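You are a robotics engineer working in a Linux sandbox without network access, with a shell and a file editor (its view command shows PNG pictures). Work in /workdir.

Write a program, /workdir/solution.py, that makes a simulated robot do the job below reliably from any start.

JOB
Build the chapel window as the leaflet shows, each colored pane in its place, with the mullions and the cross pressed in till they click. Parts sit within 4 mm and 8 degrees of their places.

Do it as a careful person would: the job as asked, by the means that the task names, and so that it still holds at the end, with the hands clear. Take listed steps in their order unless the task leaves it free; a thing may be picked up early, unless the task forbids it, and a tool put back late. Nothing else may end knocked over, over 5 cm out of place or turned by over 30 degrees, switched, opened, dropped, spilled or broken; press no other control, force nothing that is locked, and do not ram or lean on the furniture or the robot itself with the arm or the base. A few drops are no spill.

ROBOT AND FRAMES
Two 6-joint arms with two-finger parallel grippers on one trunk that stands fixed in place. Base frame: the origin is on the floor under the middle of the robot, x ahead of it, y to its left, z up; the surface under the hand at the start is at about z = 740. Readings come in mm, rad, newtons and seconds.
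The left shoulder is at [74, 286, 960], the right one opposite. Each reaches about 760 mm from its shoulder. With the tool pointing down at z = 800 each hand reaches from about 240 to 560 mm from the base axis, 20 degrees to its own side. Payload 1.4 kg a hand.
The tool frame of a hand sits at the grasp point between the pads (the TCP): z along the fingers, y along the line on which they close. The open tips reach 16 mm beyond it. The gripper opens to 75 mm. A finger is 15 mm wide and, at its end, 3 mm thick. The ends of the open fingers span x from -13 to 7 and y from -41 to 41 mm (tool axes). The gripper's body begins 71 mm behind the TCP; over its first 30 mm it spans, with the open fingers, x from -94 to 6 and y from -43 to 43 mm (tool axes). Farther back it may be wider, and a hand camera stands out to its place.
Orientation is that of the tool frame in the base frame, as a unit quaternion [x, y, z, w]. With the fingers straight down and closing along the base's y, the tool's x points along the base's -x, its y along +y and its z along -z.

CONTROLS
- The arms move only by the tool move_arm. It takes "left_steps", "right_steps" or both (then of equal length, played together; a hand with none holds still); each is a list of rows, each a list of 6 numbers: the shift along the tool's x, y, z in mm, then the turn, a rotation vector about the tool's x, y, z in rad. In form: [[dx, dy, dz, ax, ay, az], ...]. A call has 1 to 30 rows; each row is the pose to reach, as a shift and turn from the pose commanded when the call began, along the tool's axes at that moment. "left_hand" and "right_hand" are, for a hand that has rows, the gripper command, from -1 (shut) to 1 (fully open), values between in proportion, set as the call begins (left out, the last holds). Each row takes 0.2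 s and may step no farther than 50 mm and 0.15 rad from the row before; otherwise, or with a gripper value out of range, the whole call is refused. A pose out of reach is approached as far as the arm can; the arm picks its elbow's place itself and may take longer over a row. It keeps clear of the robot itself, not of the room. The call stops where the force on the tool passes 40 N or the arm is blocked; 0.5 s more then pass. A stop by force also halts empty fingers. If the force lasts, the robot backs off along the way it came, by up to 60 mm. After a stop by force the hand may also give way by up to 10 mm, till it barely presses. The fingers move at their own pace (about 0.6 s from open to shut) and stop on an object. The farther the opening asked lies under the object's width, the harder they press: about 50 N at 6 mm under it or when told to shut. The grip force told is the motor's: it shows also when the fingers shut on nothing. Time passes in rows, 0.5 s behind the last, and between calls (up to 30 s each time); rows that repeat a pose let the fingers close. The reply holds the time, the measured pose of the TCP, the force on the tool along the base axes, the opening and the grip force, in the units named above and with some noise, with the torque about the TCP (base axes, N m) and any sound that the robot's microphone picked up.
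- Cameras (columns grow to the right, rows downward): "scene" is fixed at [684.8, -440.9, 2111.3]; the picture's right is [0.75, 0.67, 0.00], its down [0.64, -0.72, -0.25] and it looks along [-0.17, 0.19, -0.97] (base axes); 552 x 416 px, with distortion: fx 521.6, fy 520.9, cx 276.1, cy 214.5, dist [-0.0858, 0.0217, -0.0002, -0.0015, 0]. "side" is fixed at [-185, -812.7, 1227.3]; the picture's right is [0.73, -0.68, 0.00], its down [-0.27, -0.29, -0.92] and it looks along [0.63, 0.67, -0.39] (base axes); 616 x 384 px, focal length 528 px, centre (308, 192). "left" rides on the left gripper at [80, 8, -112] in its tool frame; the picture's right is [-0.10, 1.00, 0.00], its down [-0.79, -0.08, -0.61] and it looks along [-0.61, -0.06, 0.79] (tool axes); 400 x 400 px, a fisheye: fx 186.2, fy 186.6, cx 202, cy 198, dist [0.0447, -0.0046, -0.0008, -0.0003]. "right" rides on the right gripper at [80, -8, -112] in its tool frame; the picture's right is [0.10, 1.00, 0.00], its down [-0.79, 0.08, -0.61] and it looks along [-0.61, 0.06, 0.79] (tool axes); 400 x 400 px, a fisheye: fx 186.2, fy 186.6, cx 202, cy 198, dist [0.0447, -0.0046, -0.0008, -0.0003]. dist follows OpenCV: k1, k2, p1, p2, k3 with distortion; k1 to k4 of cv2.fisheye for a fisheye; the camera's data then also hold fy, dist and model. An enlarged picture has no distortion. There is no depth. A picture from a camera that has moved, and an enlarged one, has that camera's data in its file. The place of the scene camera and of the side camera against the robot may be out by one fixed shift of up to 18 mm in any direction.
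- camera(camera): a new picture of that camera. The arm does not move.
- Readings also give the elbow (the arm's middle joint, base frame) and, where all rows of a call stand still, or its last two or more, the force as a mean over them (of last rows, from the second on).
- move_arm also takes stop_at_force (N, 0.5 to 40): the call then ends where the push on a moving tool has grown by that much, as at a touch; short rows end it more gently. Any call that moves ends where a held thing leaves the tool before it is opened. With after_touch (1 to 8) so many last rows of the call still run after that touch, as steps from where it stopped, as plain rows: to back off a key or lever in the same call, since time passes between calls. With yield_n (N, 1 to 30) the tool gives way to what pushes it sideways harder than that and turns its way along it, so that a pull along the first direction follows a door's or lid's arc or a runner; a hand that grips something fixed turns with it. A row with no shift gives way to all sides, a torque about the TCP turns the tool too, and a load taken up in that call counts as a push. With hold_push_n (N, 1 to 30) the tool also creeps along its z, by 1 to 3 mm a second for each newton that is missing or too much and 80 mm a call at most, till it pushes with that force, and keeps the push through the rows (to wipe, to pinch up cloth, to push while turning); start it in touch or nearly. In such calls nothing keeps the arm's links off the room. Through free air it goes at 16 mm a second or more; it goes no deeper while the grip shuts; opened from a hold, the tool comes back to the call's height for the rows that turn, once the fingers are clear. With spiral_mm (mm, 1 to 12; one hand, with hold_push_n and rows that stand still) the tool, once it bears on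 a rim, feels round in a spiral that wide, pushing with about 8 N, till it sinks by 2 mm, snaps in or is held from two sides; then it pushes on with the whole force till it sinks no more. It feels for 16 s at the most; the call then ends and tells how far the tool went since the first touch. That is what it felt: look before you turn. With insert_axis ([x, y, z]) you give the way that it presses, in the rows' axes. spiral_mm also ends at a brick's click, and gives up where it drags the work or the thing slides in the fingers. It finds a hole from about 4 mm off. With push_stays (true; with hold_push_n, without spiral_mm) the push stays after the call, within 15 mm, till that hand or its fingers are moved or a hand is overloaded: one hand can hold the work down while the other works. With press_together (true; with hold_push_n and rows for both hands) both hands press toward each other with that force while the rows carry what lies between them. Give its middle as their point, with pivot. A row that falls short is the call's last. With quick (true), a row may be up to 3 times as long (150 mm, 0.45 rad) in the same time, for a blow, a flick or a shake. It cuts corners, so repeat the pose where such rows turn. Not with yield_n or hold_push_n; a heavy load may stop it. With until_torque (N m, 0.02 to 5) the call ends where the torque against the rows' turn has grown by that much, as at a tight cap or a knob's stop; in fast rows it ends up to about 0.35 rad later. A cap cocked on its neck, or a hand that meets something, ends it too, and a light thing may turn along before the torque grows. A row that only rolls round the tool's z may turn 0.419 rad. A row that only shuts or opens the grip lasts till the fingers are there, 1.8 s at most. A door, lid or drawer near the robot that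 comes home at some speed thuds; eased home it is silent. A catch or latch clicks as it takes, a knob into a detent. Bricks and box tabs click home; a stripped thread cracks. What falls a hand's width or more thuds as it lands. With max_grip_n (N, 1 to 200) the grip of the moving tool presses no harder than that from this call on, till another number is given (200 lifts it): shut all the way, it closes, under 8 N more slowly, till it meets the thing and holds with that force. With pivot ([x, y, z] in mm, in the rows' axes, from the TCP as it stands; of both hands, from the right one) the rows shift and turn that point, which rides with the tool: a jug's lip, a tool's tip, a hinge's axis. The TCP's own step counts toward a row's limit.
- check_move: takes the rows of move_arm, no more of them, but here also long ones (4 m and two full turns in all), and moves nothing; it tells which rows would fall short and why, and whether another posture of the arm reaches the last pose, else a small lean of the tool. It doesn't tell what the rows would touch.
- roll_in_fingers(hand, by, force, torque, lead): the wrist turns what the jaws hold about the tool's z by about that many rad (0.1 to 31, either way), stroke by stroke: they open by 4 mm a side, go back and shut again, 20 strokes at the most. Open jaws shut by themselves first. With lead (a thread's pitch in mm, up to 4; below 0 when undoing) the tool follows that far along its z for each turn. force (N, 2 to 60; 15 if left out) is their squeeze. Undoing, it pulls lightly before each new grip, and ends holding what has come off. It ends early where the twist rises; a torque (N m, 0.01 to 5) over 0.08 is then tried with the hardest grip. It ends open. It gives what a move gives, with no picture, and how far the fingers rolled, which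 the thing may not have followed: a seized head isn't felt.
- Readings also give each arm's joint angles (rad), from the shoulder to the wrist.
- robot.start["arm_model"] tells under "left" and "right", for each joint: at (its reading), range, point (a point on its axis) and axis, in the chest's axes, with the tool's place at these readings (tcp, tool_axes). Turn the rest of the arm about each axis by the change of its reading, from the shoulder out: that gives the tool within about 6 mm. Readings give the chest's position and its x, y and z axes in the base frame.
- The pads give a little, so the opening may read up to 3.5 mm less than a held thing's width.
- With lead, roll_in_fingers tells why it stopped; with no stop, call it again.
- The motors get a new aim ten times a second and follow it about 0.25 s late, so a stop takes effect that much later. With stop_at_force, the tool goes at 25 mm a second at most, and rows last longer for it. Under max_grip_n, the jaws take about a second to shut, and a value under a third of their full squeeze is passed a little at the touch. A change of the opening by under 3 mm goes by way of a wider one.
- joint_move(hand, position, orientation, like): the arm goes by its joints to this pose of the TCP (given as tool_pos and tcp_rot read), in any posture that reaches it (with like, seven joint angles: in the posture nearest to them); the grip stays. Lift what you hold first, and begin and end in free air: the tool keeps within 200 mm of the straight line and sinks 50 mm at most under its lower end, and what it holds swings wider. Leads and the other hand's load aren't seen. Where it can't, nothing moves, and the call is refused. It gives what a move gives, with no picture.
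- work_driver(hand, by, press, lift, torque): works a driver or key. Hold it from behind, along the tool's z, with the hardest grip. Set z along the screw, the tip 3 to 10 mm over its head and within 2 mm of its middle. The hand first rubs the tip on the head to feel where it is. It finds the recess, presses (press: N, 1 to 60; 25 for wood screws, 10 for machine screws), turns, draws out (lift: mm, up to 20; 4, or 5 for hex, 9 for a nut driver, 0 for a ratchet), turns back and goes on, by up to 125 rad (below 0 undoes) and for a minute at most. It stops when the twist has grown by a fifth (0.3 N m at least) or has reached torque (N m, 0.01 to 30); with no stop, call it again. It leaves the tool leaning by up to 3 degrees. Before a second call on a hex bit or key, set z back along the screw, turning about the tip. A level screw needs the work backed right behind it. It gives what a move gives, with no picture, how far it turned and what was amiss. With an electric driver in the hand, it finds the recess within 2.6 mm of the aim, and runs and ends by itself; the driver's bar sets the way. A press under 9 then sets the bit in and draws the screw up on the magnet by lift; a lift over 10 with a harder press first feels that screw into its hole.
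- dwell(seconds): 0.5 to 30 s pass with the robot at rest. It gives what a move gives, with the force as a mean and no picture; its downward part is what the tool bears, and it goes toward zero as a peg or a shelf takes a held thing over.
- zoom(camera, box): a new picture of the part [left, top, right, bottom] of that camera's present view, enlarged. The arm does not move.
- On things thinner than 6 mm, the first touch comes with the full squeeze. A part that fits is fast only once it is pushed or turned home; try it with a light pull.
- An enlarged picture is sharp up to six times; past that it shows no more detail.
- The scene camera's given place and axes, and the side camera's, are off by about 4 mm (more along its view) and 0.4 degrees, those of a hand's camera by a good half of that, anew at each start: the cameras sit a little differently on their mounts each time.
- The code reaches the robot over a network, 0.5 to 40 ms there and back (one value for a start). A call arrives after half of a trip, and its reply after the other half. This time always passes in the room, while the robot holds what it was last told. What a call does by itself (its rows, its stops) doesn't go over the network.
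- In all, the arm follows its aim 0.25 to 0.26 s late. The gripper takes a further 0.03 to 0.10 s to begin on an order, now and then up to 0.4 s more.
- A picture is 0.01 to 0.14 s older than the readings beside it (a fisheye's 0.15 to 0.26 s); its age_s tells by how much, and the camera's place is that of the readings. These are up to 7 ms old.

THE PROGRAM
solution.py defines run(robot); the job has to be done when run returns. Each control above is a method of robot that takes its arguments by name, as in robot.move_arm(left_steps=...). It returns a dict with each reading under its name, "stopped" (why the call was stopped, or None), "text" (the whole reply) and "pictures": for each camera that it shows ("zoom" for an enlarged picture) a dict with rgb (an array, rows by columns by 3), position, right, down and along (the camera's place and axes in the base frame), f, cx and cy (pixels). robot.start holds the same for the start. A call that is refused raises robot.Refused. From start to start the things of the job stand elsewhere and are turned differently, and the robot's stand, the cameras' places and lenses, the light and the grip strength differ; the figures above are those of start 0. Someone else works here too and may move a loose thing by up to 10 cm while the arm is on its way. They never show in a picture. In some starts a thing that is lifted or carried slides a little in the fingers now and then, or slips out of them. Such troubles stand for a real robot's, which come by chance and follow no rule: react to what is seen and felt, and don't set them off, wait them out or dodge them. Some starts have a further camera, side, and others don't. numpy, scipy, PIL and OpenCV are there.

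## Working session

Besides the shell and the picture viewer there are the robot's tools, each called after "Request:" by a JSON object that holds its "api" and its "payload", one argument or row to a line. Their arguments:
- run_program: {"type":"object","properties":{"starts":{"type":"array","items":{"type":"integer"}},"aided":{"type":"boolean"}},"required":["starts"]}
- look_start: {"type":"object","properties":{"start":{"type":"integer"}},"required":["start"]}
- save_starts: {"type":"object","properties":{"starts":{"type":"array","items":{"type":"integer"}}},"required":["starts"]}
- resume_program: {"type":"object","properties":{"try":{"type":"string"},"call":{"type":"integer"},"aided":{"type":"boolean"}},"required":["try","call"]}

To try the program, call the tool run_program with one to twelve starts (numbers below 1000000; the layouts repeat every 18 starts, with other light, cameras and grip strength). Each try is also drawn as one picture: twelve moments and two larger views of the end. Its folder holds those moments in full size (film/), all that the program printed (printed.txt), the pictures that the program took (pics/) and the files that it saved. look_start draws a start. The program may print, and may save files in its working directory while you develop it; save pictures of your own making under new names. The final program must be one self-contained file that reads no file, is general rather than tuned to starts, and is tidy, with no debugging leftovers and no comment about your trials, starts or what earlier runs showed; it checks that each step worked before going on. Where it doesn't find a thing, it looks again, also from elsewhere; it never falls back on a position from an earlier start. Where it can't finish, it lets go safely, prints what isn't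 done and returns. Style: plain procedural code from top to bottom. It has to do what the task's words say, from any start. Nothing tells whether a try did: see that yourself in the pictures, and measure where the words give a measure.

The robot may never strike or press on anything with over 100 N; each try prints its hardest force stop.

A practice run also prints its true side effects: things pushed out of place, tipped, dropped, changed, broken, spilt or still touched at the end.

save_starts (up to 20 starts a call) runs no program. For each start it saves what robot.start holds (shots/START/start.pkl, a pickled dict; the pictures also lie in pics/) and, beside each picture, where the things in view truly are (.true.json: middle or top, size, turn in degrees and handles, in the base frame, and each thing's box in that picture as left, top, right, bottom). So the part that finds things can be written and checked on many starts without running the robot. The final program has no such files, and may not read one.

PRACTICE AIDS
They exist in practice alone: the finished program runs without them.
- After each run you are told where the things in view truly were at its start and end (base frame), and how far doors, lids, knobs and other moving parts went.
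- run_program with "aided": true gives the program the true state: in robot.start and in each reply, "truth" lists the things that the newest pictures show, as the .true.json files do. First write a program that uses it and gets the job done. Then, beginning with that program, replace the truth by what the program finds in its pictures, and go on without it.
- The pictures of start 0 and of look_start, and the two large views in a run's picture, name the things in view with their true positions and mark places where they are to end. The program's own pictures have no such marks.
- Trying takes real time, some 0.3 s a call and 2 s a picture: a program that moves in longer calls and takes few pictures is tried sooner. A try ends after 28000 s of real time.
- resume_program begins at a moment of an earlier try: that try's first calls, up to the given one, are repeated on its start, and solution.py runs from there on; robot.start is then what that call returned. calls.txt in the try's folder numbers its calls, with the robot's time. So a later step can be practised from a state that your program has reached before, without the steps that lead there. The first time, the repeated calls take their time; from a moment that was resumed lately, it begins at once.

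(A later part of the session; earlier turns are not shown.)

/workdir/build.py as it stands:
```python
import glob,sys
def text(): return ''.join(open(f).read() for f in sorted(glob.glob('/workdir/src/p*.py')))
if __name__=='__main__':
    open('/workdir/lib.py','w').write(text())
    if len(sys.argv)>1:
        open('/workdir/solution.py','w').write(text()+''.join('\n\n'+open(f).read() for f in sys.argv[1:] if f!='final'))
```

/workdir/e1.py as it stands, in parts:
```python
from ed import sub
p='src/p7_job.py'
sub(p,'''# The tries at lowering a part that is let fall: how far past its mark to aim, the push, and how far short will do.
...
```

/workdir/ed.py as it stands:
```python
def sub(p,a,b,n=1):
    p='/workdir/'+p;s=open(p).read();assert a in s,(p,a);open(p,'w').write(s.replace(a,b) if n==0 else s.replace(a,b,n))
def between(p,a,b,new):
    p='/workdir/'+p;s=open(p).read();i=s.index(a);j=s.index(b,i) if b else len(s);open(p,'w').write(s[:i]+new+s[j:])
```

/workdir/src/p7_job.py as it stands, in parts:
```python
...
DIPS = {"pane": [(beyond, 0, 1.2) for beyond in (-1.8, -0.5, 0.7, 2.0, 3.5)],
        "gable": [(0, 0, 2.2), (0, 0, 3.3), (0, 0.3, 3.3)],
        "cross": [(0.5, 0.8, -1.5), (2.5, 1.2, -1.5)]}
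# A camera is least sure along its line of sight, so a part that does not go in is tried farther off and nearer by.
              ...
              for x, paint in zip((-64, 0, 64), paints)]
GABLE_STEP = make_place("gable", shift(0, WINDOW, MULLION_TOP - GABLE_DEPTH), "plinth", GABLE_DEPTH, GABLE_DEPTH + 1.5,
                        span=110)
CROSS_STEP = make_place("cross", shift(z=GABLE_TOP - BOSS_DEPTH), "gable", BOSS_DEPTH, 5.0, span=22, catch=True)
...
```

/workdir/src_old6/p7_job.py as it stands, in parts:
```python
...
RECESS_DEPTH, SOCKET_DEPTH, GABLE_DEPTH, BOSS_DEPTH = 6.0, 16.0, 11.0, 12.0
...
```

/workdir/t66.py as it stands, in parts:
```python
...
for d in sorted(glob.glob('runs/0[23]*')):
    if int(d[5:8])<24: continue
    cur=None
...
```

View /workdir/v/a.png

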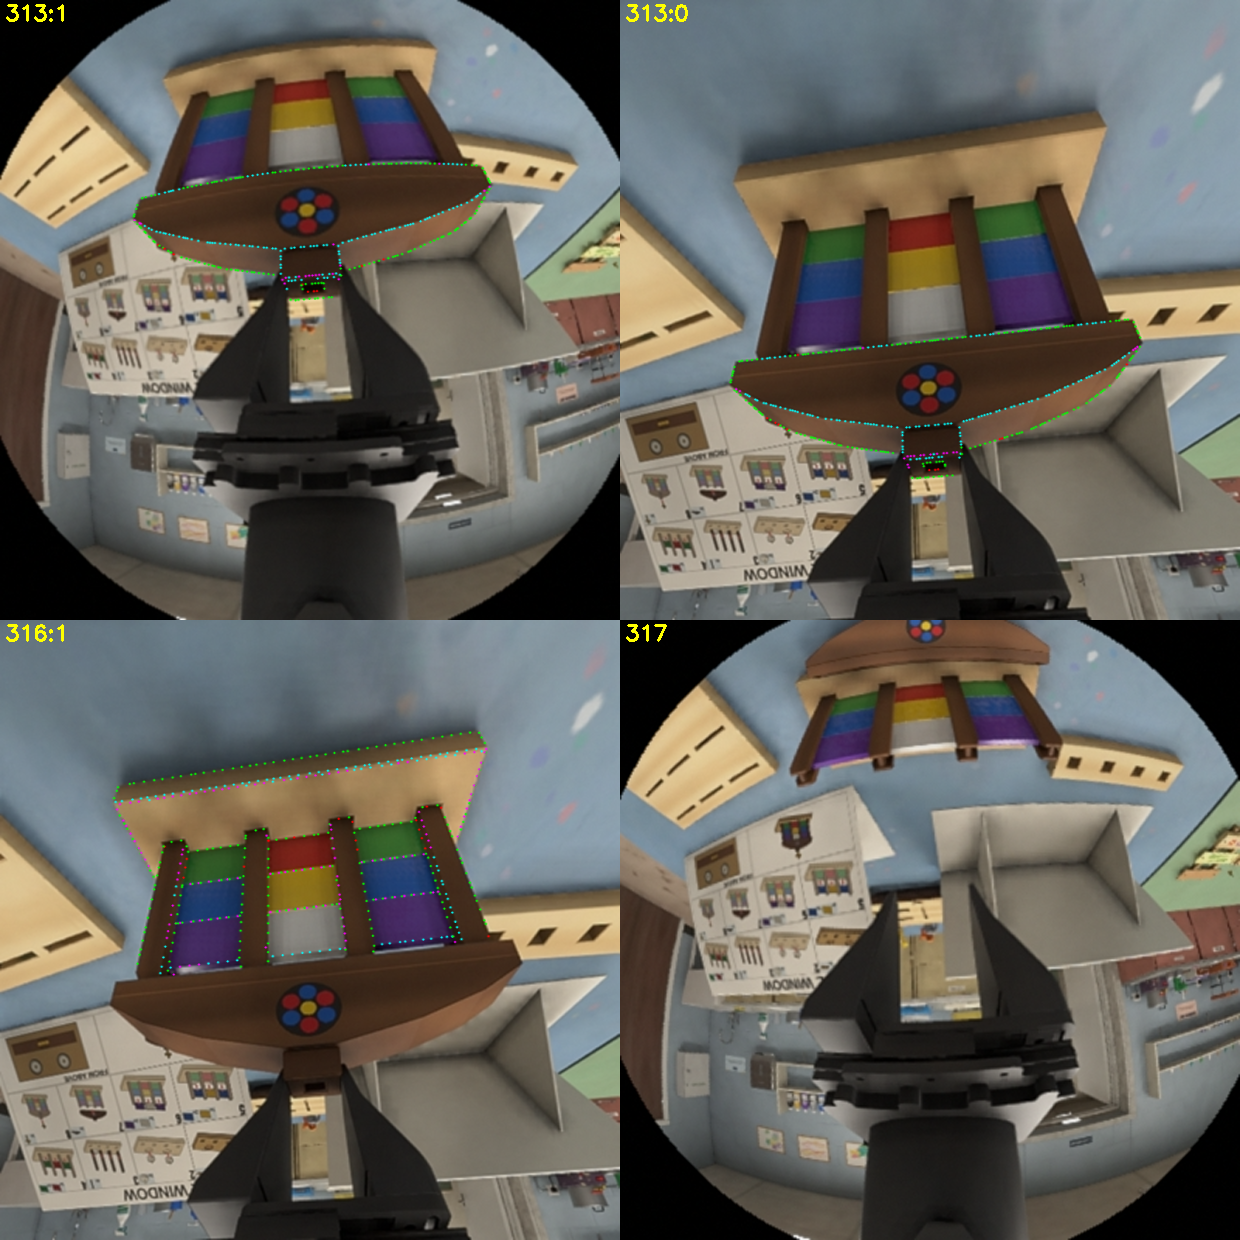

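```bash
cd /workdir; cat > e2.py <<'E'
from ed import sub
p='src/p7_job.py'
sub(p,'''        "gable": [(0, 0, 2.2), (0, 0, 3.3), (0, 0.3, 3.3)],
''','''        "gable": [(-1.5, 0, 1.5), (-0.3, 0, 1.5), (0.8, 0, 1.5), (1.5, 0.3, 2.5), (1.5, 0.6, 4.5)],
''')
sub(p,'''"plinth", GABLE_DEPTH, GABLE_DEPTH + 1.5,
                        span=110)''','''"plinth", GABLE_DEPTH, GABLE_DEPTH, 110)''')
E
python3 e2.py; python3 unused.py; sed -n '/^# The tries at/,/^def carry_out/p' src/p7_job.py; grep -n "GABLE_STEP =" src/p7_job.py; grep -n "^def kind_of" -A3 src/*.py
```

```text
unused run
grasps_for unused local _width
# The tries at lowering a part that is let fall: how far past its mark to aim, the push, and how far short will do.
# A pane has to be inside its grooves, but only just: deeper down it would lever a mullion out of its catch.
DIPS = {"pane": [(beyond, 0, 1.2) for beyond in (-1.8, -0.5, 0.7, 2.0, 3.5)],
        "gable": [(-1.5, 0, 1.5), (-0.3, 0, 1.5), (0.8, 0, 1.5), (1.5, 0.3, 2.5), (1.5, 0.6, 4.5)],
        "cross": [(0.5, 0.8, -1.5), (2.5, 1.2, -1.5)]}
# A camera is least sure along its line of sight, so a part that does not go in is tried farther off and nearer by.
ASIDES = {"part": (0.0, 0.0, 1.4, -1.4), "cross": (0.0, 2.5, -2.5, 5.0), "cross, edge on": (1.6, 4.1, -0.9, 6.6)}


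def put(arm, place):
    """Take the held part to its place in the window, guided by the hand's camera, and leave it there."""
    name, twist = arm.held, best_twist(arm, place)
    foot, dropped = apply(inverse(twist), [(0, 0, 0)]), place.release > 0 and not place.catch

    def goal(rise):
        return place_pose(place, rise) @ twist @ inverse(arm.grip)

    def foot_now():
        return apply(things[name]["pose"], foot)[0]

    def height():
        return foot_now()[2] - place_pose(place)[2, 3]

    def look():
        view = picture(arm)
        mouth = apply(place_pose(place, place.entry), circle(place.span, 0, corners=8))
        views = [view, close_up(arm, view, np.vstack([mouth, outline_of(name) if dropped else foot_now()]))]
        if not check_grip(arm, views):
            raise Trouble(f"{name} is not seen in the hand")
        if not sight(arm, "plinth", views):
            raise Trouble("the plinth is not where it was", "plinth")
        if place.on == "gable":
            refit("gable", views, things["gable"]["pose"], {0: (1.2, 0.6, 0.3, 0.01, 0.002, 0.005)})

    def line_up(aside):
        slide(arm, goal(place.entry + 9))
        for count in range(5):
            lean, away = shoulder_lean(arm, foot_now()), unit((foot_now() - (arm.tool @ arm.mount)[:3, 3])[:2])
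            across = lean * min(8.5, place.entry + 7 - place.release) + aside * away
            was_there = settle(arm, shift(*across) @ goal(place.entry + 6), apply(arm.grip, foot)[0], 0.7, 0.012, lean)
            if count and was_there:
                break
            look()

    def enter():
        low = max(place.release, place.entry - 7)
        for beyond, push, slack in DIPS.get(kind_of(name), [(0, 0.8, 2.2), (0, 2.0, 2.2)]):
            dip(arm, foot_now(), height() - low + beyond, push)
            if name == "cross":
                check_grip(arm)
            if height() < low + slack or belief.latched > catches_due():
                return True
        return False

    belief.worked_at = place_pose(place)[:3, 3]
    edge_on = abs(arm.grip[1, 1]) > 0.7
    sidesteps = (-40, 40) if name == "gable" and edge_on else (0,)
    hovers = joints_for(arm.hand, goal(place.entry + 25) @ shift(y=np.array(sidesteps)))
    travel(arm, hovers[leeway(hovers).argmax()])
    if name == "cross":
        shut(arm, GENTLE)
    look()
    for aside in ASIDES["part" if name != "cross" else "cross, edge on" if edge_on else "cross"]:
        line_up(aside)
        if enter():
            break
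    else:
        raise Trouble(f"{name} does not go in")
    if place.catch and not place.release:
        slide(arm, goal(0))
        press_home(arm, catches_due() + 1)
    let_go(arm, place)
    if place.catch and place.release:
        press_on_top(arm, name)


def carry_out(move):
247:GABLE_STEP = make_place("gable", shift(0, WINDOW, MULLION_TOP - GABLE_DEPTH), "plinth", GABLE_DEPTH, GABLE_DEPTH, 110)
src/p3_vision.py:15:def kind_of(name):
src/p3_vision.py-16-    return things[name]["shape"].split()[-1]
src/p3_vision.py-17-
src/p3_vision.py-18-
```

```bash
cd /workdir; python3 build.py hooks.py; cd /tmp && python3 -c "import sys;sys.path.insert(0,'/workdir');import solution"; cd /workdir; df -h /workdir | tail -1
```

```text
/dev/vda        252G  7.0G   75G   9% /
```

Request:
{"api": "run_program", "payload": {
  "starts": [100,106,107,105,112,115,113,104,109,114,116,110],
  "aided": true
}}

```text
start 100: the program ran to its end; ended at 1622 s after 784 calls; force stops 0; side effects: none; picture: runs/039_start100/film.png
truly, at the start (base frame, mm): window plinth middle [501.0, 122.0, 752.0], turned -24.0 degrees; flameless tea light middle [658.0, 465.0, 758.0], turned 74.0 degrees; flameless tea light middle [391.0, 382.0, 758.0], turned -161.0 degrees; green pane middle [517.0, -257.0, 766.0], turned -86.0 degrees; red pane middle [436.0, -113.0, 766.0], turned -86.0 degrees; green pane middle [581.0, -177.0, 766.0], turned -86.0 degrees; blue pane middle [447.0, -262.0, 766.0], turned -86.0 degrees; yellow pane middle [576.0, -102.0, 766.0], turned -86.0 degrees; blue pane middle [506.0, -108.0, 766.0], turned -86.0 degrees; purple pane middle [587.0, -252.0, 766.0], turned -86.0 degrees; white pane middle [511.0, -182.0, 766.0],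 turned -86.0 degrees; purple pane middle [442.0, -188.0, 766.0], turned -86.0 degrees; window gable middle [308.0, 21.0, 775.0], turned -78.0 degrees; grooved mullion middle [531.0, 468.0, 820.0], turned -84.0 degrees; grooved mullion middle [537.0, 412.0, 820.0], turned -84.0 degrees; grooved mullion middle [542.0, 356.0, 820.0], turned -84.0 degrees
truly, at the end (base frame, mm): window plinth middle [501.0, 121.0, 752.0], turned -24.0 degrees; flameless tea light middle [559.0, 128.0, 776.0], turned 50.0 degrees; flameless tea light middle [468.0, 169.0, 776.0], turned 175.0 degrees; green pane middle [431.0, 122.0, 784.0], turned -24.0 degrees; red pane middle [489.0, 96.0, 784.0], turned -25.0 degrees; green pane middle [547.0, 69.0, 784.0], turned -24.0 degrees; blue pane middle [547.0, 69.0, 824.0], turned -25.0 degrees; yellow pane middle [488.0, 96.0, 824.0], turned -25.0 degrees; blue pane middle [430.0, 122.0, 824.0], turned -24.0 degrees; purple pane middle [548.0, 69.0, 864.0], turned -25.0 degrees; white pane middle [489.0, 95.0, 864.0], turned -24.0 degrees; purple pane middle [431.0, 122.0, 864.0], turned -25.0 degrees; window gable middle [490.0, 95.0, 921.0], turned -24.0 degrees; grooved mullion middle [576.0, 56.0, 823.0], turned -23.0 degrees; grooved mullion middle [402.0, 135.0, 823.0], turned 155.0 degrees; grooved mullion middle [460.0, 109.0, 823.0], turned 156.0 degrees

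start 106: the program ran to its end; ended at 1225 s after 637 calls; force stops 0; side effects: none; picture: runs/039_start106/film.png
truly, at the start (base frame, mm): window plinth middle [491.0, 28.0, 752.0], turned -88.0 degrees; flameless tea light middle [372.0, 170.0, 758.0], turned -169.0 degrees; flameless tea light middle [344.0, 357.0, 758.0], turned -39.0 degrees; green pane middle [438.0, -362.0, 766.0], turned -96.0 degrees; red pane middle [384.0, -206.0, 766.0], turned -96.0 degrees; green pane middle [516.0, -295.0, 766.0], turned -96.0 degrees; blue pane middle [369.0, -355.0, 766.0], turned -96.0 degrees; yellow pane middle [523.0, -220.0, 766.0], turned -96.0 degrees; blue pane middle [453.0, -213.0, 766.0], turned -96.0 degrees; purple pane middle [508.0, -369.0, 766.0], turned -96.0 degrees; white pane middle [446.0, -288.0, 766.0], turned -96.0 degrees; purple pane middle [376.0, -281.0, 766.0], turned -96.0 degrees; window gable middle [338.0, 2.0, 775.0], turned -61.0 degrees; grooved mullion middle [540.0, 404.0, 820.0], turned -93.0 degrees; grooved mullion middle [537.0, 348.0, 820.0], turned -93.0 degrees; grooved mullion middle [534.0, 292.0, 820.0], turned -93.0 degrees
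truly, at the end (base frame, mm): window plinth middle [491.0, 28.0, 752.0], turned -88.0 degrees; flameless tea light middle [519.0, 79.0, 776.0], turned 104.0 degrees; flameless tea light middle [522.0, -21.0, 776.0], turned -107.0 degrees; green pane middle [461.0, 91.0, 784.0], turned -88.0 degrees; red pane middle [463.0, 27.0, 784.0], turned -87.0 degrees; green pane middle [466.0, -38.0, 784.0], turned -88.0 degrees; blue pane middle [465.0, -37.0, 824.0], turned -88.0 degrees; yellow pane middle [463.0, 26.0, 824.0], turned -87.0 degrees; blue pane middle [461.0, 90.0, 824.0], turned -88.0 degrees; purple pane middle [465.0, -37.0, 864.0], turned -88.0 degrees; white pane middle [463.0, 27.0, 864.0], turned -88.0 degrees; purple pane middle [460.0, 91.0, 864.0], turned -87.0 degrees; window gable middle [463.0, 26.0, 921.0], turned -88.0 degrees; grooved mullion middle [467.0, -69.0, 823.0], turned -88.0 degrees; grooved mullion middle [464.0, -6.0, 823.0], turned -88.0 degrees; grooved mullion middle [462.0, 58.0, 823.0], turned -88.0 degrees

start 107: the program ran to its end; ended at 1121 s after 579 calls; force stops 0; side effects: none; picture: runs/039_start107/film.png
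truly, at the start (base frame, mm): window plinth middle [473.0, -41.0, 752.0], turned -86.0 degrees; flameless tea light middle [278.0, 327.0, 758.0], turned -13.0 degrees; flameless tea light middle [470.0, 210.0, 758.0], turned 51.0 degrees; green pane middle [424.0, -404.0, 766.0], turned -71.0 degrees; red pane middle [308.0, -286.0, 766.0], turned -71.0 degrees; green pane middle [465.0, -310.0, 766.0], turned -71.0 degrees; blue pane middle [358.0, -427.0, 766.0], turned -71.0 degrees; yellow pane middle [440.0, -239.0, 766.0], turned -71.0 degrees; blue pane middle [374.0, -263.0, 766.0], turned -71.0 degrees; purple pane middle [490.0, -381.0, 766.0], turned -71.0 degrees; white pane middle [399.0, -333.0, 766.0], turned -71.0 degrees; purple pane middle [333.0, -357.0, 766.0], turned -71.0 degrees; window gable middle [290.0, 26.0, 775.0], turned -112.0 degrees; grooved mullion middle [602.0, 377.0, 820.0], turned -107.0 degrees; grooved mullion middle [586.0, 324.0, 820.0], turned -107.0 degrees; grooved mullion middle [569.0, 270.0, 820.0], turned -107.0 degrees
truly, at the end (base frame, mm): window plinth middle [473.0, -40.0, 752.0], turned -86.0 degrees; flameless tea light middle [498.0, 12.0, 776.0], turned -98.0 degrees; flameless tea light middle [506.0, -88.0, 776.0], turned -45.0 degrees; red pane middle [445.0, -43.0, 784.0], turned 95.0 degrees; green pane middle [449.0, -107.0, 784.0], turned -86.0 degrees; blue pane middle [449.0, -107.0, 824.0], turned -86.0 degrees; yellow pane middle [444.0, -42.0, 824.0], turned -86.0 degrees; blue pane middle [440.0, 22.0, 824.0], turned -86.0 degrees; purple pane middle [440.0, 22.0, 864.0], turned -86.0 degrees; purple pane middle [449.0, -107.0, 864.0], turned -86.0 degrees; window gable middle [444.0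, -42.0, 921.0], turned -86.0 degrees; grooved mullion middle [451.0, -138.0, 823.0], turned -86.0 degrees; grooved mullion middle [447.0, -74.0, 823.0], turned -86.0 degrees; grooved mullion middle [442.0, -10.0, 823.0], turned -86.0 degrees; grooved mullion middle [438.0, 53.0, 823.0], turned -86.0 degrees; gold cross middle [444.0, -42.0, 977.0], turned 94.0 degrees

start 105: the program ran to its end; ended at 1393 s after 690 calls; force stops 0; side effects: none; picture: runs/039_start105/film.png
truly, at the start (base frame, mm): window plinth middle [468.0, 40.0, 752.0], turned 1.0 degrees; flameless tea light middle [386.0, 164.0, 758.0], turned -77.0 degrees; flameless tea light middle [451.0, 304.0, 758.0], turned -77.0 degrees; green pane middle [377.0, -414.0, 766.0], turned -89.0 degrees; red pane middle [305.0, -265.0, 766.0], turned -89.0 degrees; green pane middle [446.0, -338.0, 766.0], turned -89.0 degrees; blue pane middle [307.0, -415.0, 766.0], turned -89.0 degrees; yellow pane middle [445.0, -263.0, 766.0], turned -89.0 degrees; blue pane middle [375.0, -264.0, 766.0], turned -89.0 degrees; purple pane middle [447.0, -413.0, 766.0], turned -89.0 degrees; white pane middle [376.0, -339.0, 766.0], turned -89.0 degrees; purple pane middle [306.0, -340.0, 766.0], turned -89.0 degrees; window gable middle [278.0, -88.0, 775.0], turned 82.0 degrees; grooved mullion middle [591.0, 331.0, 820.0], turned -108.0 degrees; grooved mullion middle [574.0, 278.0, 820.0], turned -108.0 degrees; grooved mullion middle [556.0, 225.0, 820.0], turned -108.0 degrees
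truly, at the end (base frame, mm): window plinth middle [469.0, 40.0, 752.0], turned 1.0 degrees; flameless tea light middle [518.0, 70.0, 776.0], turned -117.0 degrees; flameless tea light middle [418.0, 70.0, 776.0], turned 93.0 degrees; green pane middle [405.0, 11.0, 784.0], turned 1.0 degrees; red pane middle [469.0, 12.0, 784.0], turned -179.0 degrees; green pane middle [533.0, 13.0, 784.0], turned 0.0 degrees; blue pane middle [534.0, 13.0, 824.0], turned 1.0 degrees; yellow pane middle [470.0, 12.0, 824.0], turned 1.0 degrees; blue pane middle [406.0, 12.0, 824.0], turned 1.0 degrees; purple pane middle [406.0, 11.0, 864.0], turned 1.0 degrees; white pane middle [470.0, 12.0, 864.0], turned 1.0 degrees; purple pane middle [533.0, 13.0, 864.0], turned 1.0 degrees; window gable middle [470.0, 12.0, 921.0], turned -179.0 degrees; grooved mullion middle [565.0, 14.0, 823.0], turned -179.0 degrees; grooved mullion middle [501.0, 13.0, 823.0], turned -179.0 degrees; grooved mullion middle [437.0, 12.0, 823.0], turned -179.0 degrees

start 112: the program ran to its end; ended at 1989 s after 1003 calls; force stops 0; side effects: none; picture: runs/039_start112/film.png
truly, at the start (base frame, mm): window plinth middle [478.0, -26.0, 752.0], turned -91.0 degrees; flameless tea light middle [441.0, 302.0, 758.0], turned 136.0 degrees; flameless tea light middle [455.0, 159.0, 758.0], turned 121.0 degrees; green pane middle [363.0, -372.0, 766.0], turned -97.0 degrees; red pane middle [312.0, -215.0, 766.0], turned -97.0 degrees; green pane middle [442.0, -306.0, 766.0], turned -97.0 degrees; blue pane middle [294.0, -364.0, 766.0], turned -97.0 degrees; yellow pane middle [451.0, -231.0, 766.0], turned -97.0 degrees; blue pane middle [381.0, -223.0, 766.0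], turned -97.0 degrees; purple pane middle [433.0, -380.0, 766.0], turned -97.0 degrees; white pane middle [372.0, -298.0, 766.0], turned -97.0 degrees; purple pane middle [303.0, -289.0, 766.0], turned -97.0 degrees; window gable middle [266.0, -7.0, 775.0], turned 87.0 degrees; grooved mullion middle [538.0, 365.0, 820.0], turned -86.0 degrees; grooved mullion middle [542.0, 309.0, 820.0], turned -86.0 degrees; grooved mullion middle [546.0, 253.0, 820.0], turned -86.0 degrees
truly, at the end (base frame, mm): window plinth middle [478.0, -26.0, 752.0], turned -91.0 degrees; flameless tea light middle [507.0, -77.0, 776.0], turned 96.0 degrees; flameless tea light middle [509.0, 23.0, 776.0], turned 51.0 degrees; green pane middle [451.0, 39.0, 784.0], turned -92.0 degrees; red pane middle [450.0, -26.0, 784.0], turned -91.0 degrees; green pane middle [448.0, -90.0, 784.0], turned -91.0 degrees; blue pane middle [448.0, -90.0, 824.0], turned 88.0 degrees; yellow pane middle [449.0, -25.0, 824.0], turned -91.0 degrees; blue pane middle [451.0, 39.0, 824.0], turned -91.0 degrees; purple pane middle [451.0, 39.0, 864.0], turned -91.0 degrees; white pane middle [450.0, -26.0, 864.0], turned -92.0 degrees; purple pane middle [448.0, -89.0, 864.0], turned -91.0 degrees; window gable middle [450.0, -25.0, 921.0], turned 89.0 degrees; grooved mullion middle [447.0, -122.0, 823.0], turned -91.0 degrees; grooved mullion middle [450.0, 6.0, 823.0], turned -91.0 degrees; grooved mullion middle [452.0, 70.0, 823.0], turned -91.0 degrees

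start 115: the program ran to its end; ended at 1494 s after 764 calls; force stops 0; side effects: none; picture: runs/039_start115/film.png
truly, at the start (base frame, mm): window plinth middle [388.0, -7.0, 752.0], turned -95.0 degrees; flameless tea light middle [281.0, 317.0, 758.0], turned 64.0 degrees; flameless tea light middle [548.0, 62.0, 758.0], turned 148.0 degrees; green pane middle [363.0, -426.0, 766.0], turned -111.0 degrees; red pane middle [352.0, -261.0, 766.0], turned -111.0 degrees; green pane middle [455.0, -382.0, 766.0], turned -111.0 degrees; blue pane middle [297.0, -401.0, 766.0], turned -111.0 degrees; yellow pane middle [483.0, -312.0, 766.0], turned -111.0 degrees; blue pane middle [417.0, -287.0, 766.0], turned -111.0 degrees; purple pane middle [428.0, -452.0, 766.0], turned -111.0 degrees; white pane middle [390.0, -357.0, 766.0], turned -111.0 degrees; purple pane middle [325.0, -331.0, 766.0], turned -111.0 degrees; window gable middle [220.0, 3.0, 775.0], turned 103.0 degrees; grooved mullion middle [460.0, 394.0, 820.0], turned -91.0 degrees; grooved mullion middle [460.0, 338.0, 820.0], turned -91.0 degrees; grooved mullion middle [459.0, 282.0, 820.0], turned -91.0 degrees
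truly, at the end (base frame, mm): window plinth middle [388.0, -6.0, 752.0], turned -95.0 degrees; flameless tea light middle [421.0, 42.0, 776.0], turned -29.0 degrees; flameless tea light middle [413.0, -59.0, 776.0], turned 123.0 degrees; green pane middle [366.0, 61.0, 784.0], turned -95.0 degrees; red pane middle [360.0, -3.0, 784.0], turned -94.0 degrees; green pane middle [354.0, -68.0, 784.0], turned -95.0 degrees; blue pane middle [354.0, -68.0, 824.0], turned 85.0 degrees; yellow pane middle [360.0, -3.0, 824.0], turned -95.0 degrees; blue pane middle [365.0, 60.0, 824.0], turned -95.0 degrees; purple pane middle [366.0, 60.0, 864.0], turned -95.0 degrees; white pane middle [360.0, -3.0, 864.0], turned -95.0 degrees; purple pane middle [354.0, -67.0, 864.0], turned -95.0 degrees; window gable middle [360.0, -4.0, 921.0], turned -95.0 degrees; grooved mullion middle [352.0, -99.0, 823.0], turned -95.0 degrees; grooved mullion middle [357.0, -35.0, 823.0], turned -95.0 degrees; grooved mullion middle [363.0, 29.0, 823.0], turned -95.0 degrees

start 113: the program ran to its end; ended at 1496 s after 782 calls; force stops 0; side effects: none; picture: runs/039_start113/film.png
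truly, at the start (base frame, mm): window plinth middle [445.0, 31.0, 752.0], turned 135.0 degrees; flameless tea light middle [397.0, 207.0, 758.0], turned 154.0 degrees; flameless tea light middle [272.0, 246.0, 758.0], turned -106.0 degrees; green pane middle [490.0, -343.0, 766.0], turned -89.0 degrees; red pane middle [418.0, -194.0, 766.0], turned -89.0 degrees; green pane middle [559.0, -267.0, 766.0], turned -89.0 degrees; blue pane middle [420.0, -344.0, 766.0], turned -89.0 degrees; yellow pane middle [558.0, -192.0, 766.0], turned -89.0 degrees; blue pane middle [488.0, -193.0, 766.0], turned -89.0 degrees; purple pane middle [560.0, -342.0, 766.0], turned -89.0 degrees; white pane middle [489.0, -268.0, 766.0], turned -89.0 degrees; purple pane middle [419.0, -269.0, 766.0], turned -89.0 degrees; window gable middle [252.0, -160.0, 775.0], turned -94.0 degrees; grooved mullion middle [474.0, 427.0, 820.0], turned -72.0 degrees; grooved mullion middle [492.0, 374.0, 820.0], turned -72.0 degrees; grooved mullion middle [509.0, 321.0, 820.0], turned -72.0 degrees
truly, at the end (base frame, mm): window plinth middle [446.0, 30.0, 752.0], turned 135.0 degrees; flameless tea light middle [460.0, -27.0, 776.0], turned 70.0 degrees; flameless tea light middle [389.0, 44.0, 776.0], turned 60.0 degrees; green pane middle [512.0, 4.0, 784.0], turned -45.0 degrees; red pane middle [466.0, 50.0, 784.0], turned -45.0 degrees; green pane middle [421.0, 95.0, 784.0], turned -45.0 degrees; blue pane middle [422.0, 95.0, 824.0], turned -45.0 degrees; yellow pane middle [467.0, 49.0, 824.0], turned -45.0 degrees; blue pane middle [511.0, 5.0, 824.0], turned -45.0 degrees; purple pane middle [511.0, 4.0, 864.0], turned -45.0 degrees; white pane middle [466.0, 49.0, 864.0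], turned -45.0 degrees; purple pane middle [421.0, 95.0, 864.0], turned -45.0 degrees; window gable middle [467.0, 49.0, 921.0], turned -45.0 degrees; grooved mullion middle [398.0, 118.0, 823.0], turned -45.0 degrees; grooved mullion middle [534.0, -18.0, 823.0], turned -45.0 degrees; grooved mullion middle [489.0, 27.0, 823.0], turned -45.0 degrees

start 104: the program ran to its end; ended at 1939 s after 943 calls; force stops 0; side effects: none; picture: runs/039_start104/film.png
truly, at the start (base frame, mm): window plinth middle [463.0, -16.0, 752.0], turned 99.0 degrees; flameless tea light middle [300.0, 85.0, 758.0], turned 170.0 degrees; flameless tea light middle [567.0, 275.0, 758.0], turned 22.0 degrees; green pane middle [471.0, -430.0, 766.0], turned -77.0 degrees; red pane middle [369.0, -299.0, 766.0], turned -77.0 degrees; green pane middle [522.0, -341.0, 766.0], turned -77.0 degrees; blue pane middle [403.0, -446.0, 766.0], turned -77.0 degrees; yellow pane middle [505.0, -268.0, 766.0], turned -77.0 degrees; blue pane middle [437.0, -284.0, 766.0], turned -77.0 degrees; purple pane middle [539.0, -414.0, 766.0], turned -77.0 degrees; white pane middle [454.0, -357.0, 766.0], turned -77.0 degrees; purple pane middle [386.0, -373.0, 766.0], turned -77.0 degrees; window gable middle [279.0, -129.0, 775.0], turned 78.0 degrees; grooved mullion middle [487.0, 348.0, 820.0], turned -88.0 degrees; grooved mullion middle [488.0, 292.0, 820.0], turned -88.0 degrees; grooved mullion middle [490.0, 236.0, 820.0], turned -88.0 degrees
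truly, at the end (base frame, mm): window plinth middle [474.0, -14.0, 752.0], turned 101.0 degrees; flameless tea light middle [453.0, -68.0, 776.0], turned 43.0 degrees; flameless tea light middle [435.0, 30.0, 776.0], turned 123.0 degrees; green pane middle [513.0, -71.0, 784.0], turned -79.0 degrees; red pane middle [501.0, -9.0, 784.0], turned -79.0 degrees; green pane middle [489.0, 53.0, 784.0], turned 101.0 degrees; blue pane middle [489.0, 55.0, 824.0], turned -79.0 degrees; yellow pane middle [501.0, -9.0, 824.0], turned -79.0 degrees; blue pane middle [513.0, -72.0, 824.0], turned -79.0 degrees; purple pane middle [514.0, -71.0, 864.0], turned -79.0 degrees; white pane middle [501.0, -9.0, 864.0], turned -79.0 degrees; purple pane middle [489.0, 54.0, 864.0], turned -79.0 degrees; window gable middle [501.0, -10.0, 921.0], turned 101.0 degrees; grooved mullion middle [483.0, 85.0, 823.0], turned -79.0 degrees; grooved mullion middle [495.0, 23.0, 823.0], turned -79.0 degrees; grooved mullion middle [507.0, -40.0, 823.0], turned -79.0 degrees

start 109: the program ran to its end; ended at 1784 s after 887 calls; force stops 0; side effects: none; picture: runs/039_start109/film.png
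truly, at the start (base frame, mm): window plinth middle [486.0, -16.0, 752.0], turned 54.0 degrees; flameless tea light middle [381.0, 280.0, 758.0], turned 28.0 degrees; flameless tea light middle [393.0, 401.0, 758.0], turned -97.0 degrees; green pane middle [428.0, -399.0, 766.0], turned -96.0 degrees; red pane middle [374.0, -242.0, 766.0], turned -96.0 degrees; green pane middle [505.0, -332.0, 766.0], turned -96.0 degrees; blue pane middle [358.0, -392.0, 766.0], turned -96.0 degrees; yellow pane middle [513.0, -257.0, 766.0], turned -96.0 degrees; blue pane middle [443.0, -250.0, 766.0], turned -96.0 degrees; purple pane middle [497.0, -406.0, 766.0], turned -96.0 degrees; white pane middle [435.0, -324.0, 766.0], turned -96.0 degrees; purple pane middle [366.0, -317.0, 766.0], turned -96.0 degrees; window gable middle [309.0, -8.0, 775.0], turned 83.0 degrees; grooved mullion middle [539.0, 341.0, 820.0], turned -67.0 degrees; grooved mullion middle [562.0, 290.0, 820.0], turned -67.0 degrees; grooved mullion middle [584.0, 238.0, 820.0], turned -67.0 degrees
truly, at the end (base frame, mm): window plinth middle [487.0, -16.0, 752.0], turned 54.0 degrees; flameless tea light middle [491.0, 42.0, 776.0], turned -36.0 degrees; flameless tea light middle [432.0, -39.0, 776.0], turned 178.0 degrees; green pane middle [472.0, -85.0, 784.0], turned -126.0 degrees; red pane middle [509.0, -33.0, 784.0], turned -126.0 degrees; green pane middle [547.0, 18.0, 784.0], turned -126.0 degrees; blue pane middle [547.0, 19.0, 824.0], turned 54.0 degrees; yellow pane middle [510.0, -32.0, 824.0], turned -126.0 degrees; blue pane middle [472.0, -85.0, 824.0], turned -126.0 degrees; purple pane middle [472.0, -84.0, 864.0], turned -126.0 degrees; white pane middle [509.0, -33.0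, 864.0], turned -127.0 degrees; purple pane middle [547.0, 19.0, 864.0], turned -126.0 degrees; window gable middle [510.0, -32.0, 921.0], turned 54.0 degrees; grooved mullion middle [528.0, -7.0, 823.0], turned -126.0 degrees; grooved mullion middle [491.0, -59.0, 823.0], turned -126.0 degrees; grooved mullion middle [453.0, -110.0, 823.0], turned -126.0 degrees

start 114: the program ran to its end; ended at 1965 s after 958 calls; force stops 0; side effects: none; picture: runs/039_start114/film.png
truly, at the start (base frame, mm): window plinth middle [548.0, 161.0, 752.0], turned -91.0 degrees; flameless tea light middle [388.0, 329.0, 758.0], turned 70.0 degrees; flameless tea light middle [678.0, 419.0, 758.0], turned 106.0 degrees; green pane middle [522.0, -287.0, 766.0], turned -88.0 degrees; red pane middle [447.0, -139.0, 766.0], turned -88.0 degrees; green pane middle [590.0, -210.0, 766.0], turned -88.0 degrees; blue pane middle [452.0, -289.0, 766.0], turned -88.0 degrees; yellow pane middle [587.0, -135.0, 766.0], turned -88.0 degrees; blue pane middle [517.0, -137.0, 766.0], turned -88.0 degrees; purple pane middle [592.0, -285.0, 766.0], turned -88.0 degrees; white pane middle [520.0, -212.0, 766.0], turned -88.0 degrees; purple pane middle [450.0, -214.0, 766.0], turned -88.0 degrees; window gable middle [413.0, 153.0, 775.0], turned -107.0 degrees; grooved mullion middle [603.0, 502.0, 820.0], turned -97.0 degrees; grooved mullion middle [596.0, 446.0, 820.0], turned -97.0 degrees; grooved mullion middle [588.0, 391.0, 820.0], turned -97.0 degrees
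truly, at the end (base frame, mm): window plinth middle [552.0, 162.0, 752.0], turned -91.0 degrees; flameless tea light middle [582.0, 211.0, 776.0], turned 31.0 degrees; flameless tea light middle [580.0, 111.0, 776.0], turned 38.0 degrees; green pane middle [524.0, 227.0, 784.0], turned -90.0 degrees; red pane middle [523.0, 162.0, 784.0], turned -90.0 degrees; green pane middle [523.0, 97.0, 784.0], turned -90.0 degrees; blue pane middle [523.0, 99.0, 824.0], turned -91.0 degrees; yellow pane middle [523.0, 162.0, 824.0], turned -91.0 degrees; blue pane middle [524.0, 227.0, 824.0], turned -91.0 degrees; purple pane middle [523.0, 99.0, 864.0], turned -90.0 degrees; white pane middle [524.0, 162.0, 864.0], turned -90.0 degrees; purple pane middle [524.0, 226.0, 864.0], turned 89.0 degrees; window gable middle [524.0, 162.0, 921.0], turned -91.0 degrees; grooved mullion middle [523.0, 66.0, 823.0], turned -90.0 degrees; grooved mullion middle [523.0, 130.0, 823.0], turned -90.0 degrees; grooved mullion middle [524.0, 194.0, 823.0], turned -91.0 degrees

start 116: the program ran to its end; ended at 1775 s after 882 calls; force stops 0; side effects: none; picture: runs/039_start116/film.png
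truly, at the start (base frame, mm): window plinth middle [437.0, 101.0, 752.0], turned 75.0 degrees; flameless tea light middle [285.0, -19.0, 758.0], turned 43.0 degrees; flameless tea light middle [283.0, 498.0, 758.0], turned -131.0 degrees; green pane middle [440.0, -277.0, 766.0], turned -86.0 degrees; red pane middle [361.0, -132.0, 766.0], turned -86.0 degrees; green pane middle [505.0, -198.0, 766.0], turned -86.0 degrees; blue pane middle [371.0, -282.0, 766.0], turned -86.0 degrees; yellow pane middle [500.0, -123.0, 766.0], turned -86.0 degrees; blue pane middle [431.0, -127.0, 766.0], turned -86.0 degrees; purple pane middle [510.0, -273.0, 766.0], turned -86.0 degrees; white pane middle [436.0, -202.0, 766.0], turned -86.0 degrees; purple pane middle [366.0, -207.0, 766.0], turned -86.0 degrees; window gable middle [261.0, 151.0, 775.0], turned 90.0 degrees; grooved mullion middle [465.0, 483.0, 820.0], turned -91.0 degrees; grooved mullion middle [464.0, 427.0, 820.0], turned -91.0 degrees; grooved mullion middle [462.0, 371.0, 820.0], turned -91.0 degrees
truly, at the end (base frame, mm): window plinth middle [435.0, 100.0, 752.0], turned 76.0 degrees; flameless tea light middle [394.0, 59.0, 776.0], turned 120.0 degrees; flameless tea light middle [418.0, 155.0, 776.0], turned 156.0 degrees; green pane middle [447.0, 31.0, 784.0], turned -104.0 degrees; red pane middle [463.0, 94.0, 784.0], turned -104.0 degrees; green pane middle [478.0, 156.0, 784.0], turned 76.0 degrees; blue pane middle [479.0, 156.0, 824.0], turned 76.0 degrees; yellow pane middle [462.0, 93.0, 824.0], turned 76.0 degrees; blue pane middle [447.0, 32.0, 824.0], turned -105.0 degrees; purple pane middle [479.0, 155.0, 864.0], turned 76.0 degrees; white pane middle [462.0, 93.0, 864.0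], turned -104.0 degrees; purple pane middle [446.0, 31.0, 864.0], turned -104.0 degrees; window gable middle [463.0, 93.0, 921.0], turned 76.0 degrees; grooved mullion middle [486.0, 187.0, 823.0], turned -103.0 degrees; grooved mullion middle [470.0, 124.0, 823.0], turned -104.0 degrees; grooved mullion middle [455.0, 62.0, 823.0], turned -104.0 degrees

start 110: the program ran to its end; ended at 1345 s after 712 calls; force stops 0; side effects: none; picture: runs/039_start110/film.png
truly, at the start (base frame, mm): window plinth middle [467.0, 19.0, 752.0], turned -95.0 degrees; flameless tea light middle [444.0, 393.0, 758.0], turned 16.0 degrees; flameless tea light middle [326.0, 401.0, 758.0], turned -99.0 degrees; green pane middle [465.0, -346.0, 766.0], turned -87.0 degrees; red pane middle [386.0, -201.0, 766.0], turned -87.0 degrees; green pane middle [530.0, -267.0, 766.0], turned -87.0 degrees; blue pane middle [395.0, -350.0, 766.0], turned -87.0 degrees; yellow pane middle [526.0, -192.0, 766.0], turned -87.0 degrees; blue pane middle [456.0, -196.0, 766.0], turned -87.0 degrees; purple pane middle [535.0, -342.0, 766.0], turned -87.0 degrees; white pane middle [460.0, -271.0, 766.0], turned -87.0 degrees; purple pane middle [390.0, -275.0, 766.0], turned -87.0 degrees; window gable middle [614.0, -1.0, 775.0], turned 80.0 degrees; grooved mullion middle [591.0, 352.0, 820.0], turned -82.0 degrees; grooved mullion middle [599.0, 297.0, 820.0], turned -82.0 degrees; grooved mullion middle [607.0, 241.0, 820.0], turned -82.0 degrees
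truly, at the end (base frame, mm): window plinth middle [466.0, 18.0, 752.0], turned -95.0 degrees; flameless tea light middle [500.0, 66.0, 776.0], turned -69.0 degrees; flameless tea light middle [491.0, -34.0, 776.0], turned 177.0 degrees; green pane middle [444.0, 84.0, 784.0], turned -95.0 degrees; red pane middle [439.0, 21.0, 784.0], turned -95.0 degrees; green pane middle [433.0, -43.0, 784.0], turned -95.0 degrees; blue pane middle [432.0, -43.0, 824.0], turned -95.0 degrees; yellow pane middle [438.0, 22.0, 824.0], turned -95.0 degrees; blue pane middle [444.0, 84.0, 824.0], turned -96.0 degrees; purple pane middle [433.0, -42.0, 864.0], turned -95.0 degrees; white pane middle [439.0, 21.0, 864.0], turned -95.0 degrees; purple pane middle [444.0, 85.0, 864.0], turned -95.0 degrees; window gable middle [438.0, 20.0, 921.0], turned 85.0 degrees; grooved mullion middle [447.0, 117.0, 823.0], turned -95.0 degrees; grooved mullion middle [441.0, 53.0, 823.0], turned -94.0 degrees; grooved mullion middle [435.0, -11.0, 823.0], turned -95.0 degrees
```

```bash
cd /workdir; for d in runs/039_*; do echo "${d:5} $(grep -h END $d/dev.txt) pops $(grep -c 'pop' $d/dev.txt) printed $(wc -c < $d/printed.txt)"; done; grep TROUBLE runs/039_*/dev.txt | sed -E 's/runs.039_start//; s/.dev.txt//; s/ \| missing.*//' | cut -c1-150
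```

```text
039_start100 [784 2343s] END latched 5 filled 17 t 1621.7 pops 1 printed 0
039_start104 [943 2681s] END latched 5 filled 17 t 1938.5 pops 9 printed 0
039_start105 [690 1957s] END latched 5 filled 17 t 1392.7 pops 0 printed 0
039_start106 [637 1747s] END latched 5 filled 17 t 1225.0 pops 0 printed 0
039_start107 [579 1621s] END latched 5 filled 17 t 1121.2 pops 0 printed 0
039_start109 [887 2652s] END latched 5 filled 17 t 1783.6 pops 2 printed 0
039_start110 [712 1986s] END latched 5 filled 17 t 1345.1 pops 2 printed 0
039_start112 [1003 2844s] END latched 5 filled 17 t 1988.5 pops 5 printed 0
039_start113 [782 2183s] END latched 5 filled 17 t 1496.3 pops 2 printed 0
039_start114 [958 2638s] END latched 5 filled 17 t 1965.1 pops 1 printed 0
039_start115 [764 2107s] END latched 5 filled 17 t 1494.1 pops 4 printed 0
039_start116 [882 2542s] END latched 5 filled 17 t 1775.4 pops 3 printed 0
100:[112 447s] TROUBLE there is no free way for the left arm
104:[390 1196s] TROUBLE the pane rack is not where it was
105:[623 1787s] TROUBLE the cross stands the other way
113:[728 2041s] TROUBLE cross does not go in
```

```bash
cd /workdir; for k in cross gable; do for d in runs/039_*; do echo -n "${d:14} "; awk -v k=$k '$0~"===== "k".*(plinth|> gable)"{f=1; printf "%s/%s ", $(NF-4),$(NF-2); next} /=====/{f=0} f&&/ dip /{gsub(/.*dip /,""); gsub(/ tilt.*/,""); gsub(/ +/," "); printf "%s; ", $0} f&&/!!/{printf "%s ", $5}' $d/dev.txt | cut -c1-260; echo; done | grep -v '^$'; done; sed -i "s/if int(d\[5:8\])<24/if int(d[5:8])<int(sys.argv[1])/" t66.py; python3 t66.py 39
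```

```text
100 10/40 0.8 [ 1.2 -0.4 -9.9]; snap 
104 10/56 0.8 [-1.6 0.2 -7.8]; snap, 1.2 [ -1.3 -0.2 -12.9]; snap, 
105 10/44 10/48 0.8 [ 1.4 0.7 -11.3]; snap 
106 10/56 0.8 [-2.2 -0.5 -3.8]; 1.2 [ -2.3 -0.8 -11.7]; snap 
107 10/52 0.8 [ 2.3 -1.1 -7.7]; 1.2 [ 2.1 -1.2 -12.2]; snap 
109 10/52 pop 0.8 [ 1.7 -0.3 -10.6]; snap 
110 38/40 0.8 [ 0.2 -0.4 -10.6]; snap 
112 10/52 snap, 0.8 [ -2.4 -0.9 -12.9]; 
113 10/32 0.8 [-1.2 0.1 -5.8]; 1.2 [-1.2 -0.4 -6.3]; 0.8 [-3.4 -0.4 -5. ]; 1.2 [-3.7 -0.7 -6.1]; 0.8 [ 1.2 0. -3.6]; 1.2 [ 0.1 0.3 -3.8]; 0.8 [-6.8 0.7 -3.6]; 1.2 [-6.8 -0.2 -3.8]; 0.8 [-0.9 0.2 -4.2]; 1.2 [-2.2 -0.1 -6. ]; 0.8 [-3.7 1. -7.3]; 1.2 [-3.8 1.3 -9.6];
114 38/36 0.8 [ -0.6 -0.3 -11.2]; snap 
115 10/44 0.8 [ 1. 0.8 -4.9]; 1.2 [ 1.1 0.3 -9.2]; snap 
116 38/32 0.8 [-0.3 0.4 -7.8]; 1.2 [ 0. 0.6 -10.5]; snap 
100 30/32 0 [1. 0.2 2.8]; 0 [1.1 0.2 2.6]; 0 [ 0.5 0.3 -2. ]; 
104 30/48 0 [ 0.1 -1.1 3.2]; 0 [ 0.4 -0.5 -2. ]; 
105 30/40 0 [1.5 0.2 5. ]; 0 [1.7 1. 3.1]; 0 [1.6 1. 1.7]; 0.3 [1.3 0.8 1.5]; 
106 28/32 0 [ 0.6 -0.3 2.5]; 0 [ 0.7 -0.5 2.3]; 0 [-0. -1.1 -3.9]; 
107 30/40 0 [-1.2 0.2 3.7]; 0 [-1. -0.1 0.3]; 
109 30/44 0 [ 0.7 -0.5 3.1]; 0 [ 0.4 0. -1.4]; 26/52 0.8 [-0.1 -0.3 -1.2]; 
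110 28/32 0 [1.6 0.5 3.5]; 0 [ 1.6 -0.2 -0.2]; 
112 30/40 0 [-0.4 0.9 3.9]; 0 [-0.1 0.6 -0.5]; 26/52 0.8 [-0.8 -0.6 -0.5]; 
113 30/24 0 [-0.8 -0.5 0.9]; 
114 28/32 0 [0.4 0.9 2.1]; 0 [0.1 0.8 1.7]; 0 [0.2 0.8 1.6]; 0.3 [-0.1 0.3 -2.5]; 
115 28/32 0 [0.4 0.4 0.9]; 
116 28/24 0 [ 1.1 -0.8 5.7]; 0 [ 1.3 -0. 0.4]; 
-20 -8 0 pops 0 bad 0
-8 -6 10 pops 6 bad 0
-6 -5 8 pops 4 bad 0
-5 -4.5 4 pops 1 bad 0
-4.5 -4 14 pops 2 bad 0
-4 -3.5 12 pops 0 bad 0
-3.5 -3 16 pops 3 bad 0
-3 -2.5 16 pops 0 bad 0
-2.5 -2 21 pops 0 bad 0
-2 -1.5 7 pops 1 bad 0
-1.5 -1 0 pops 0 bad 0
-1 5 0 pops 0 bad 0
('039_start100', 474, '56', 1, False, [-1.6, 0.3, -3.0], 4, 'dip')
('039_start104', 303, '56', 1, False, [-0.2, 0.4, -5.7], 4, 'dip')
('039_start104', 400, '56', 2, False, [0.3, -0.1, -5.7], 4, 'dip')
('039_start104', 543, '56', 1, False, [0.2, 0.6, -6.0], 4, 'dip')
('039_start104', 729, '56', 2, False, [-0.9, 0.5, -7.5], 4, 'dip')
('039_start109', 343, '5', 1, False, [-0.9, 0.1, -7.5], 5, 'dip')
('039_start110', 379, '56', 2, False, [0.8, 0.2, -1.8], 2, 'go')
('039_start112', 246, '56', 1, False, [0.9, -0.3, -6.1], 4, 'dip')
('039_start112', 523, '56', 2, False, [-0.1, -0.2, -6.7], 4, 'dip')
('039_start113', 350, '56', 2, False, [-0.9, 0.8, -4.5], 4, 'dip')
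('039_start114', 391, '56', 1, False, [-2.1, -0.2, -5.0], 1, 'go')
('039_start115', 306, '56', 1, False, [0.1, -0.7, -4.3], 4, 'dip')
('039_start115', 374, '56', 2, False, [1.3, 0.1, -4.0], 1, 'dip')
('039_start115', 461, '5', 1, False, [0.4, 0.4, -3.2], 3, 'dip')
('039_start116', 423, '56', 1, False, [-0.1, -0.2, -3.2], 2, 'go')
('039_start116', 533, '56', 1, False, [0.7, 0.4, -6.6], 3, 'dip')
('039_start116', 612, '56', 2, False, [-0.1, 0.2, -5.7], 5, 'dip')
```

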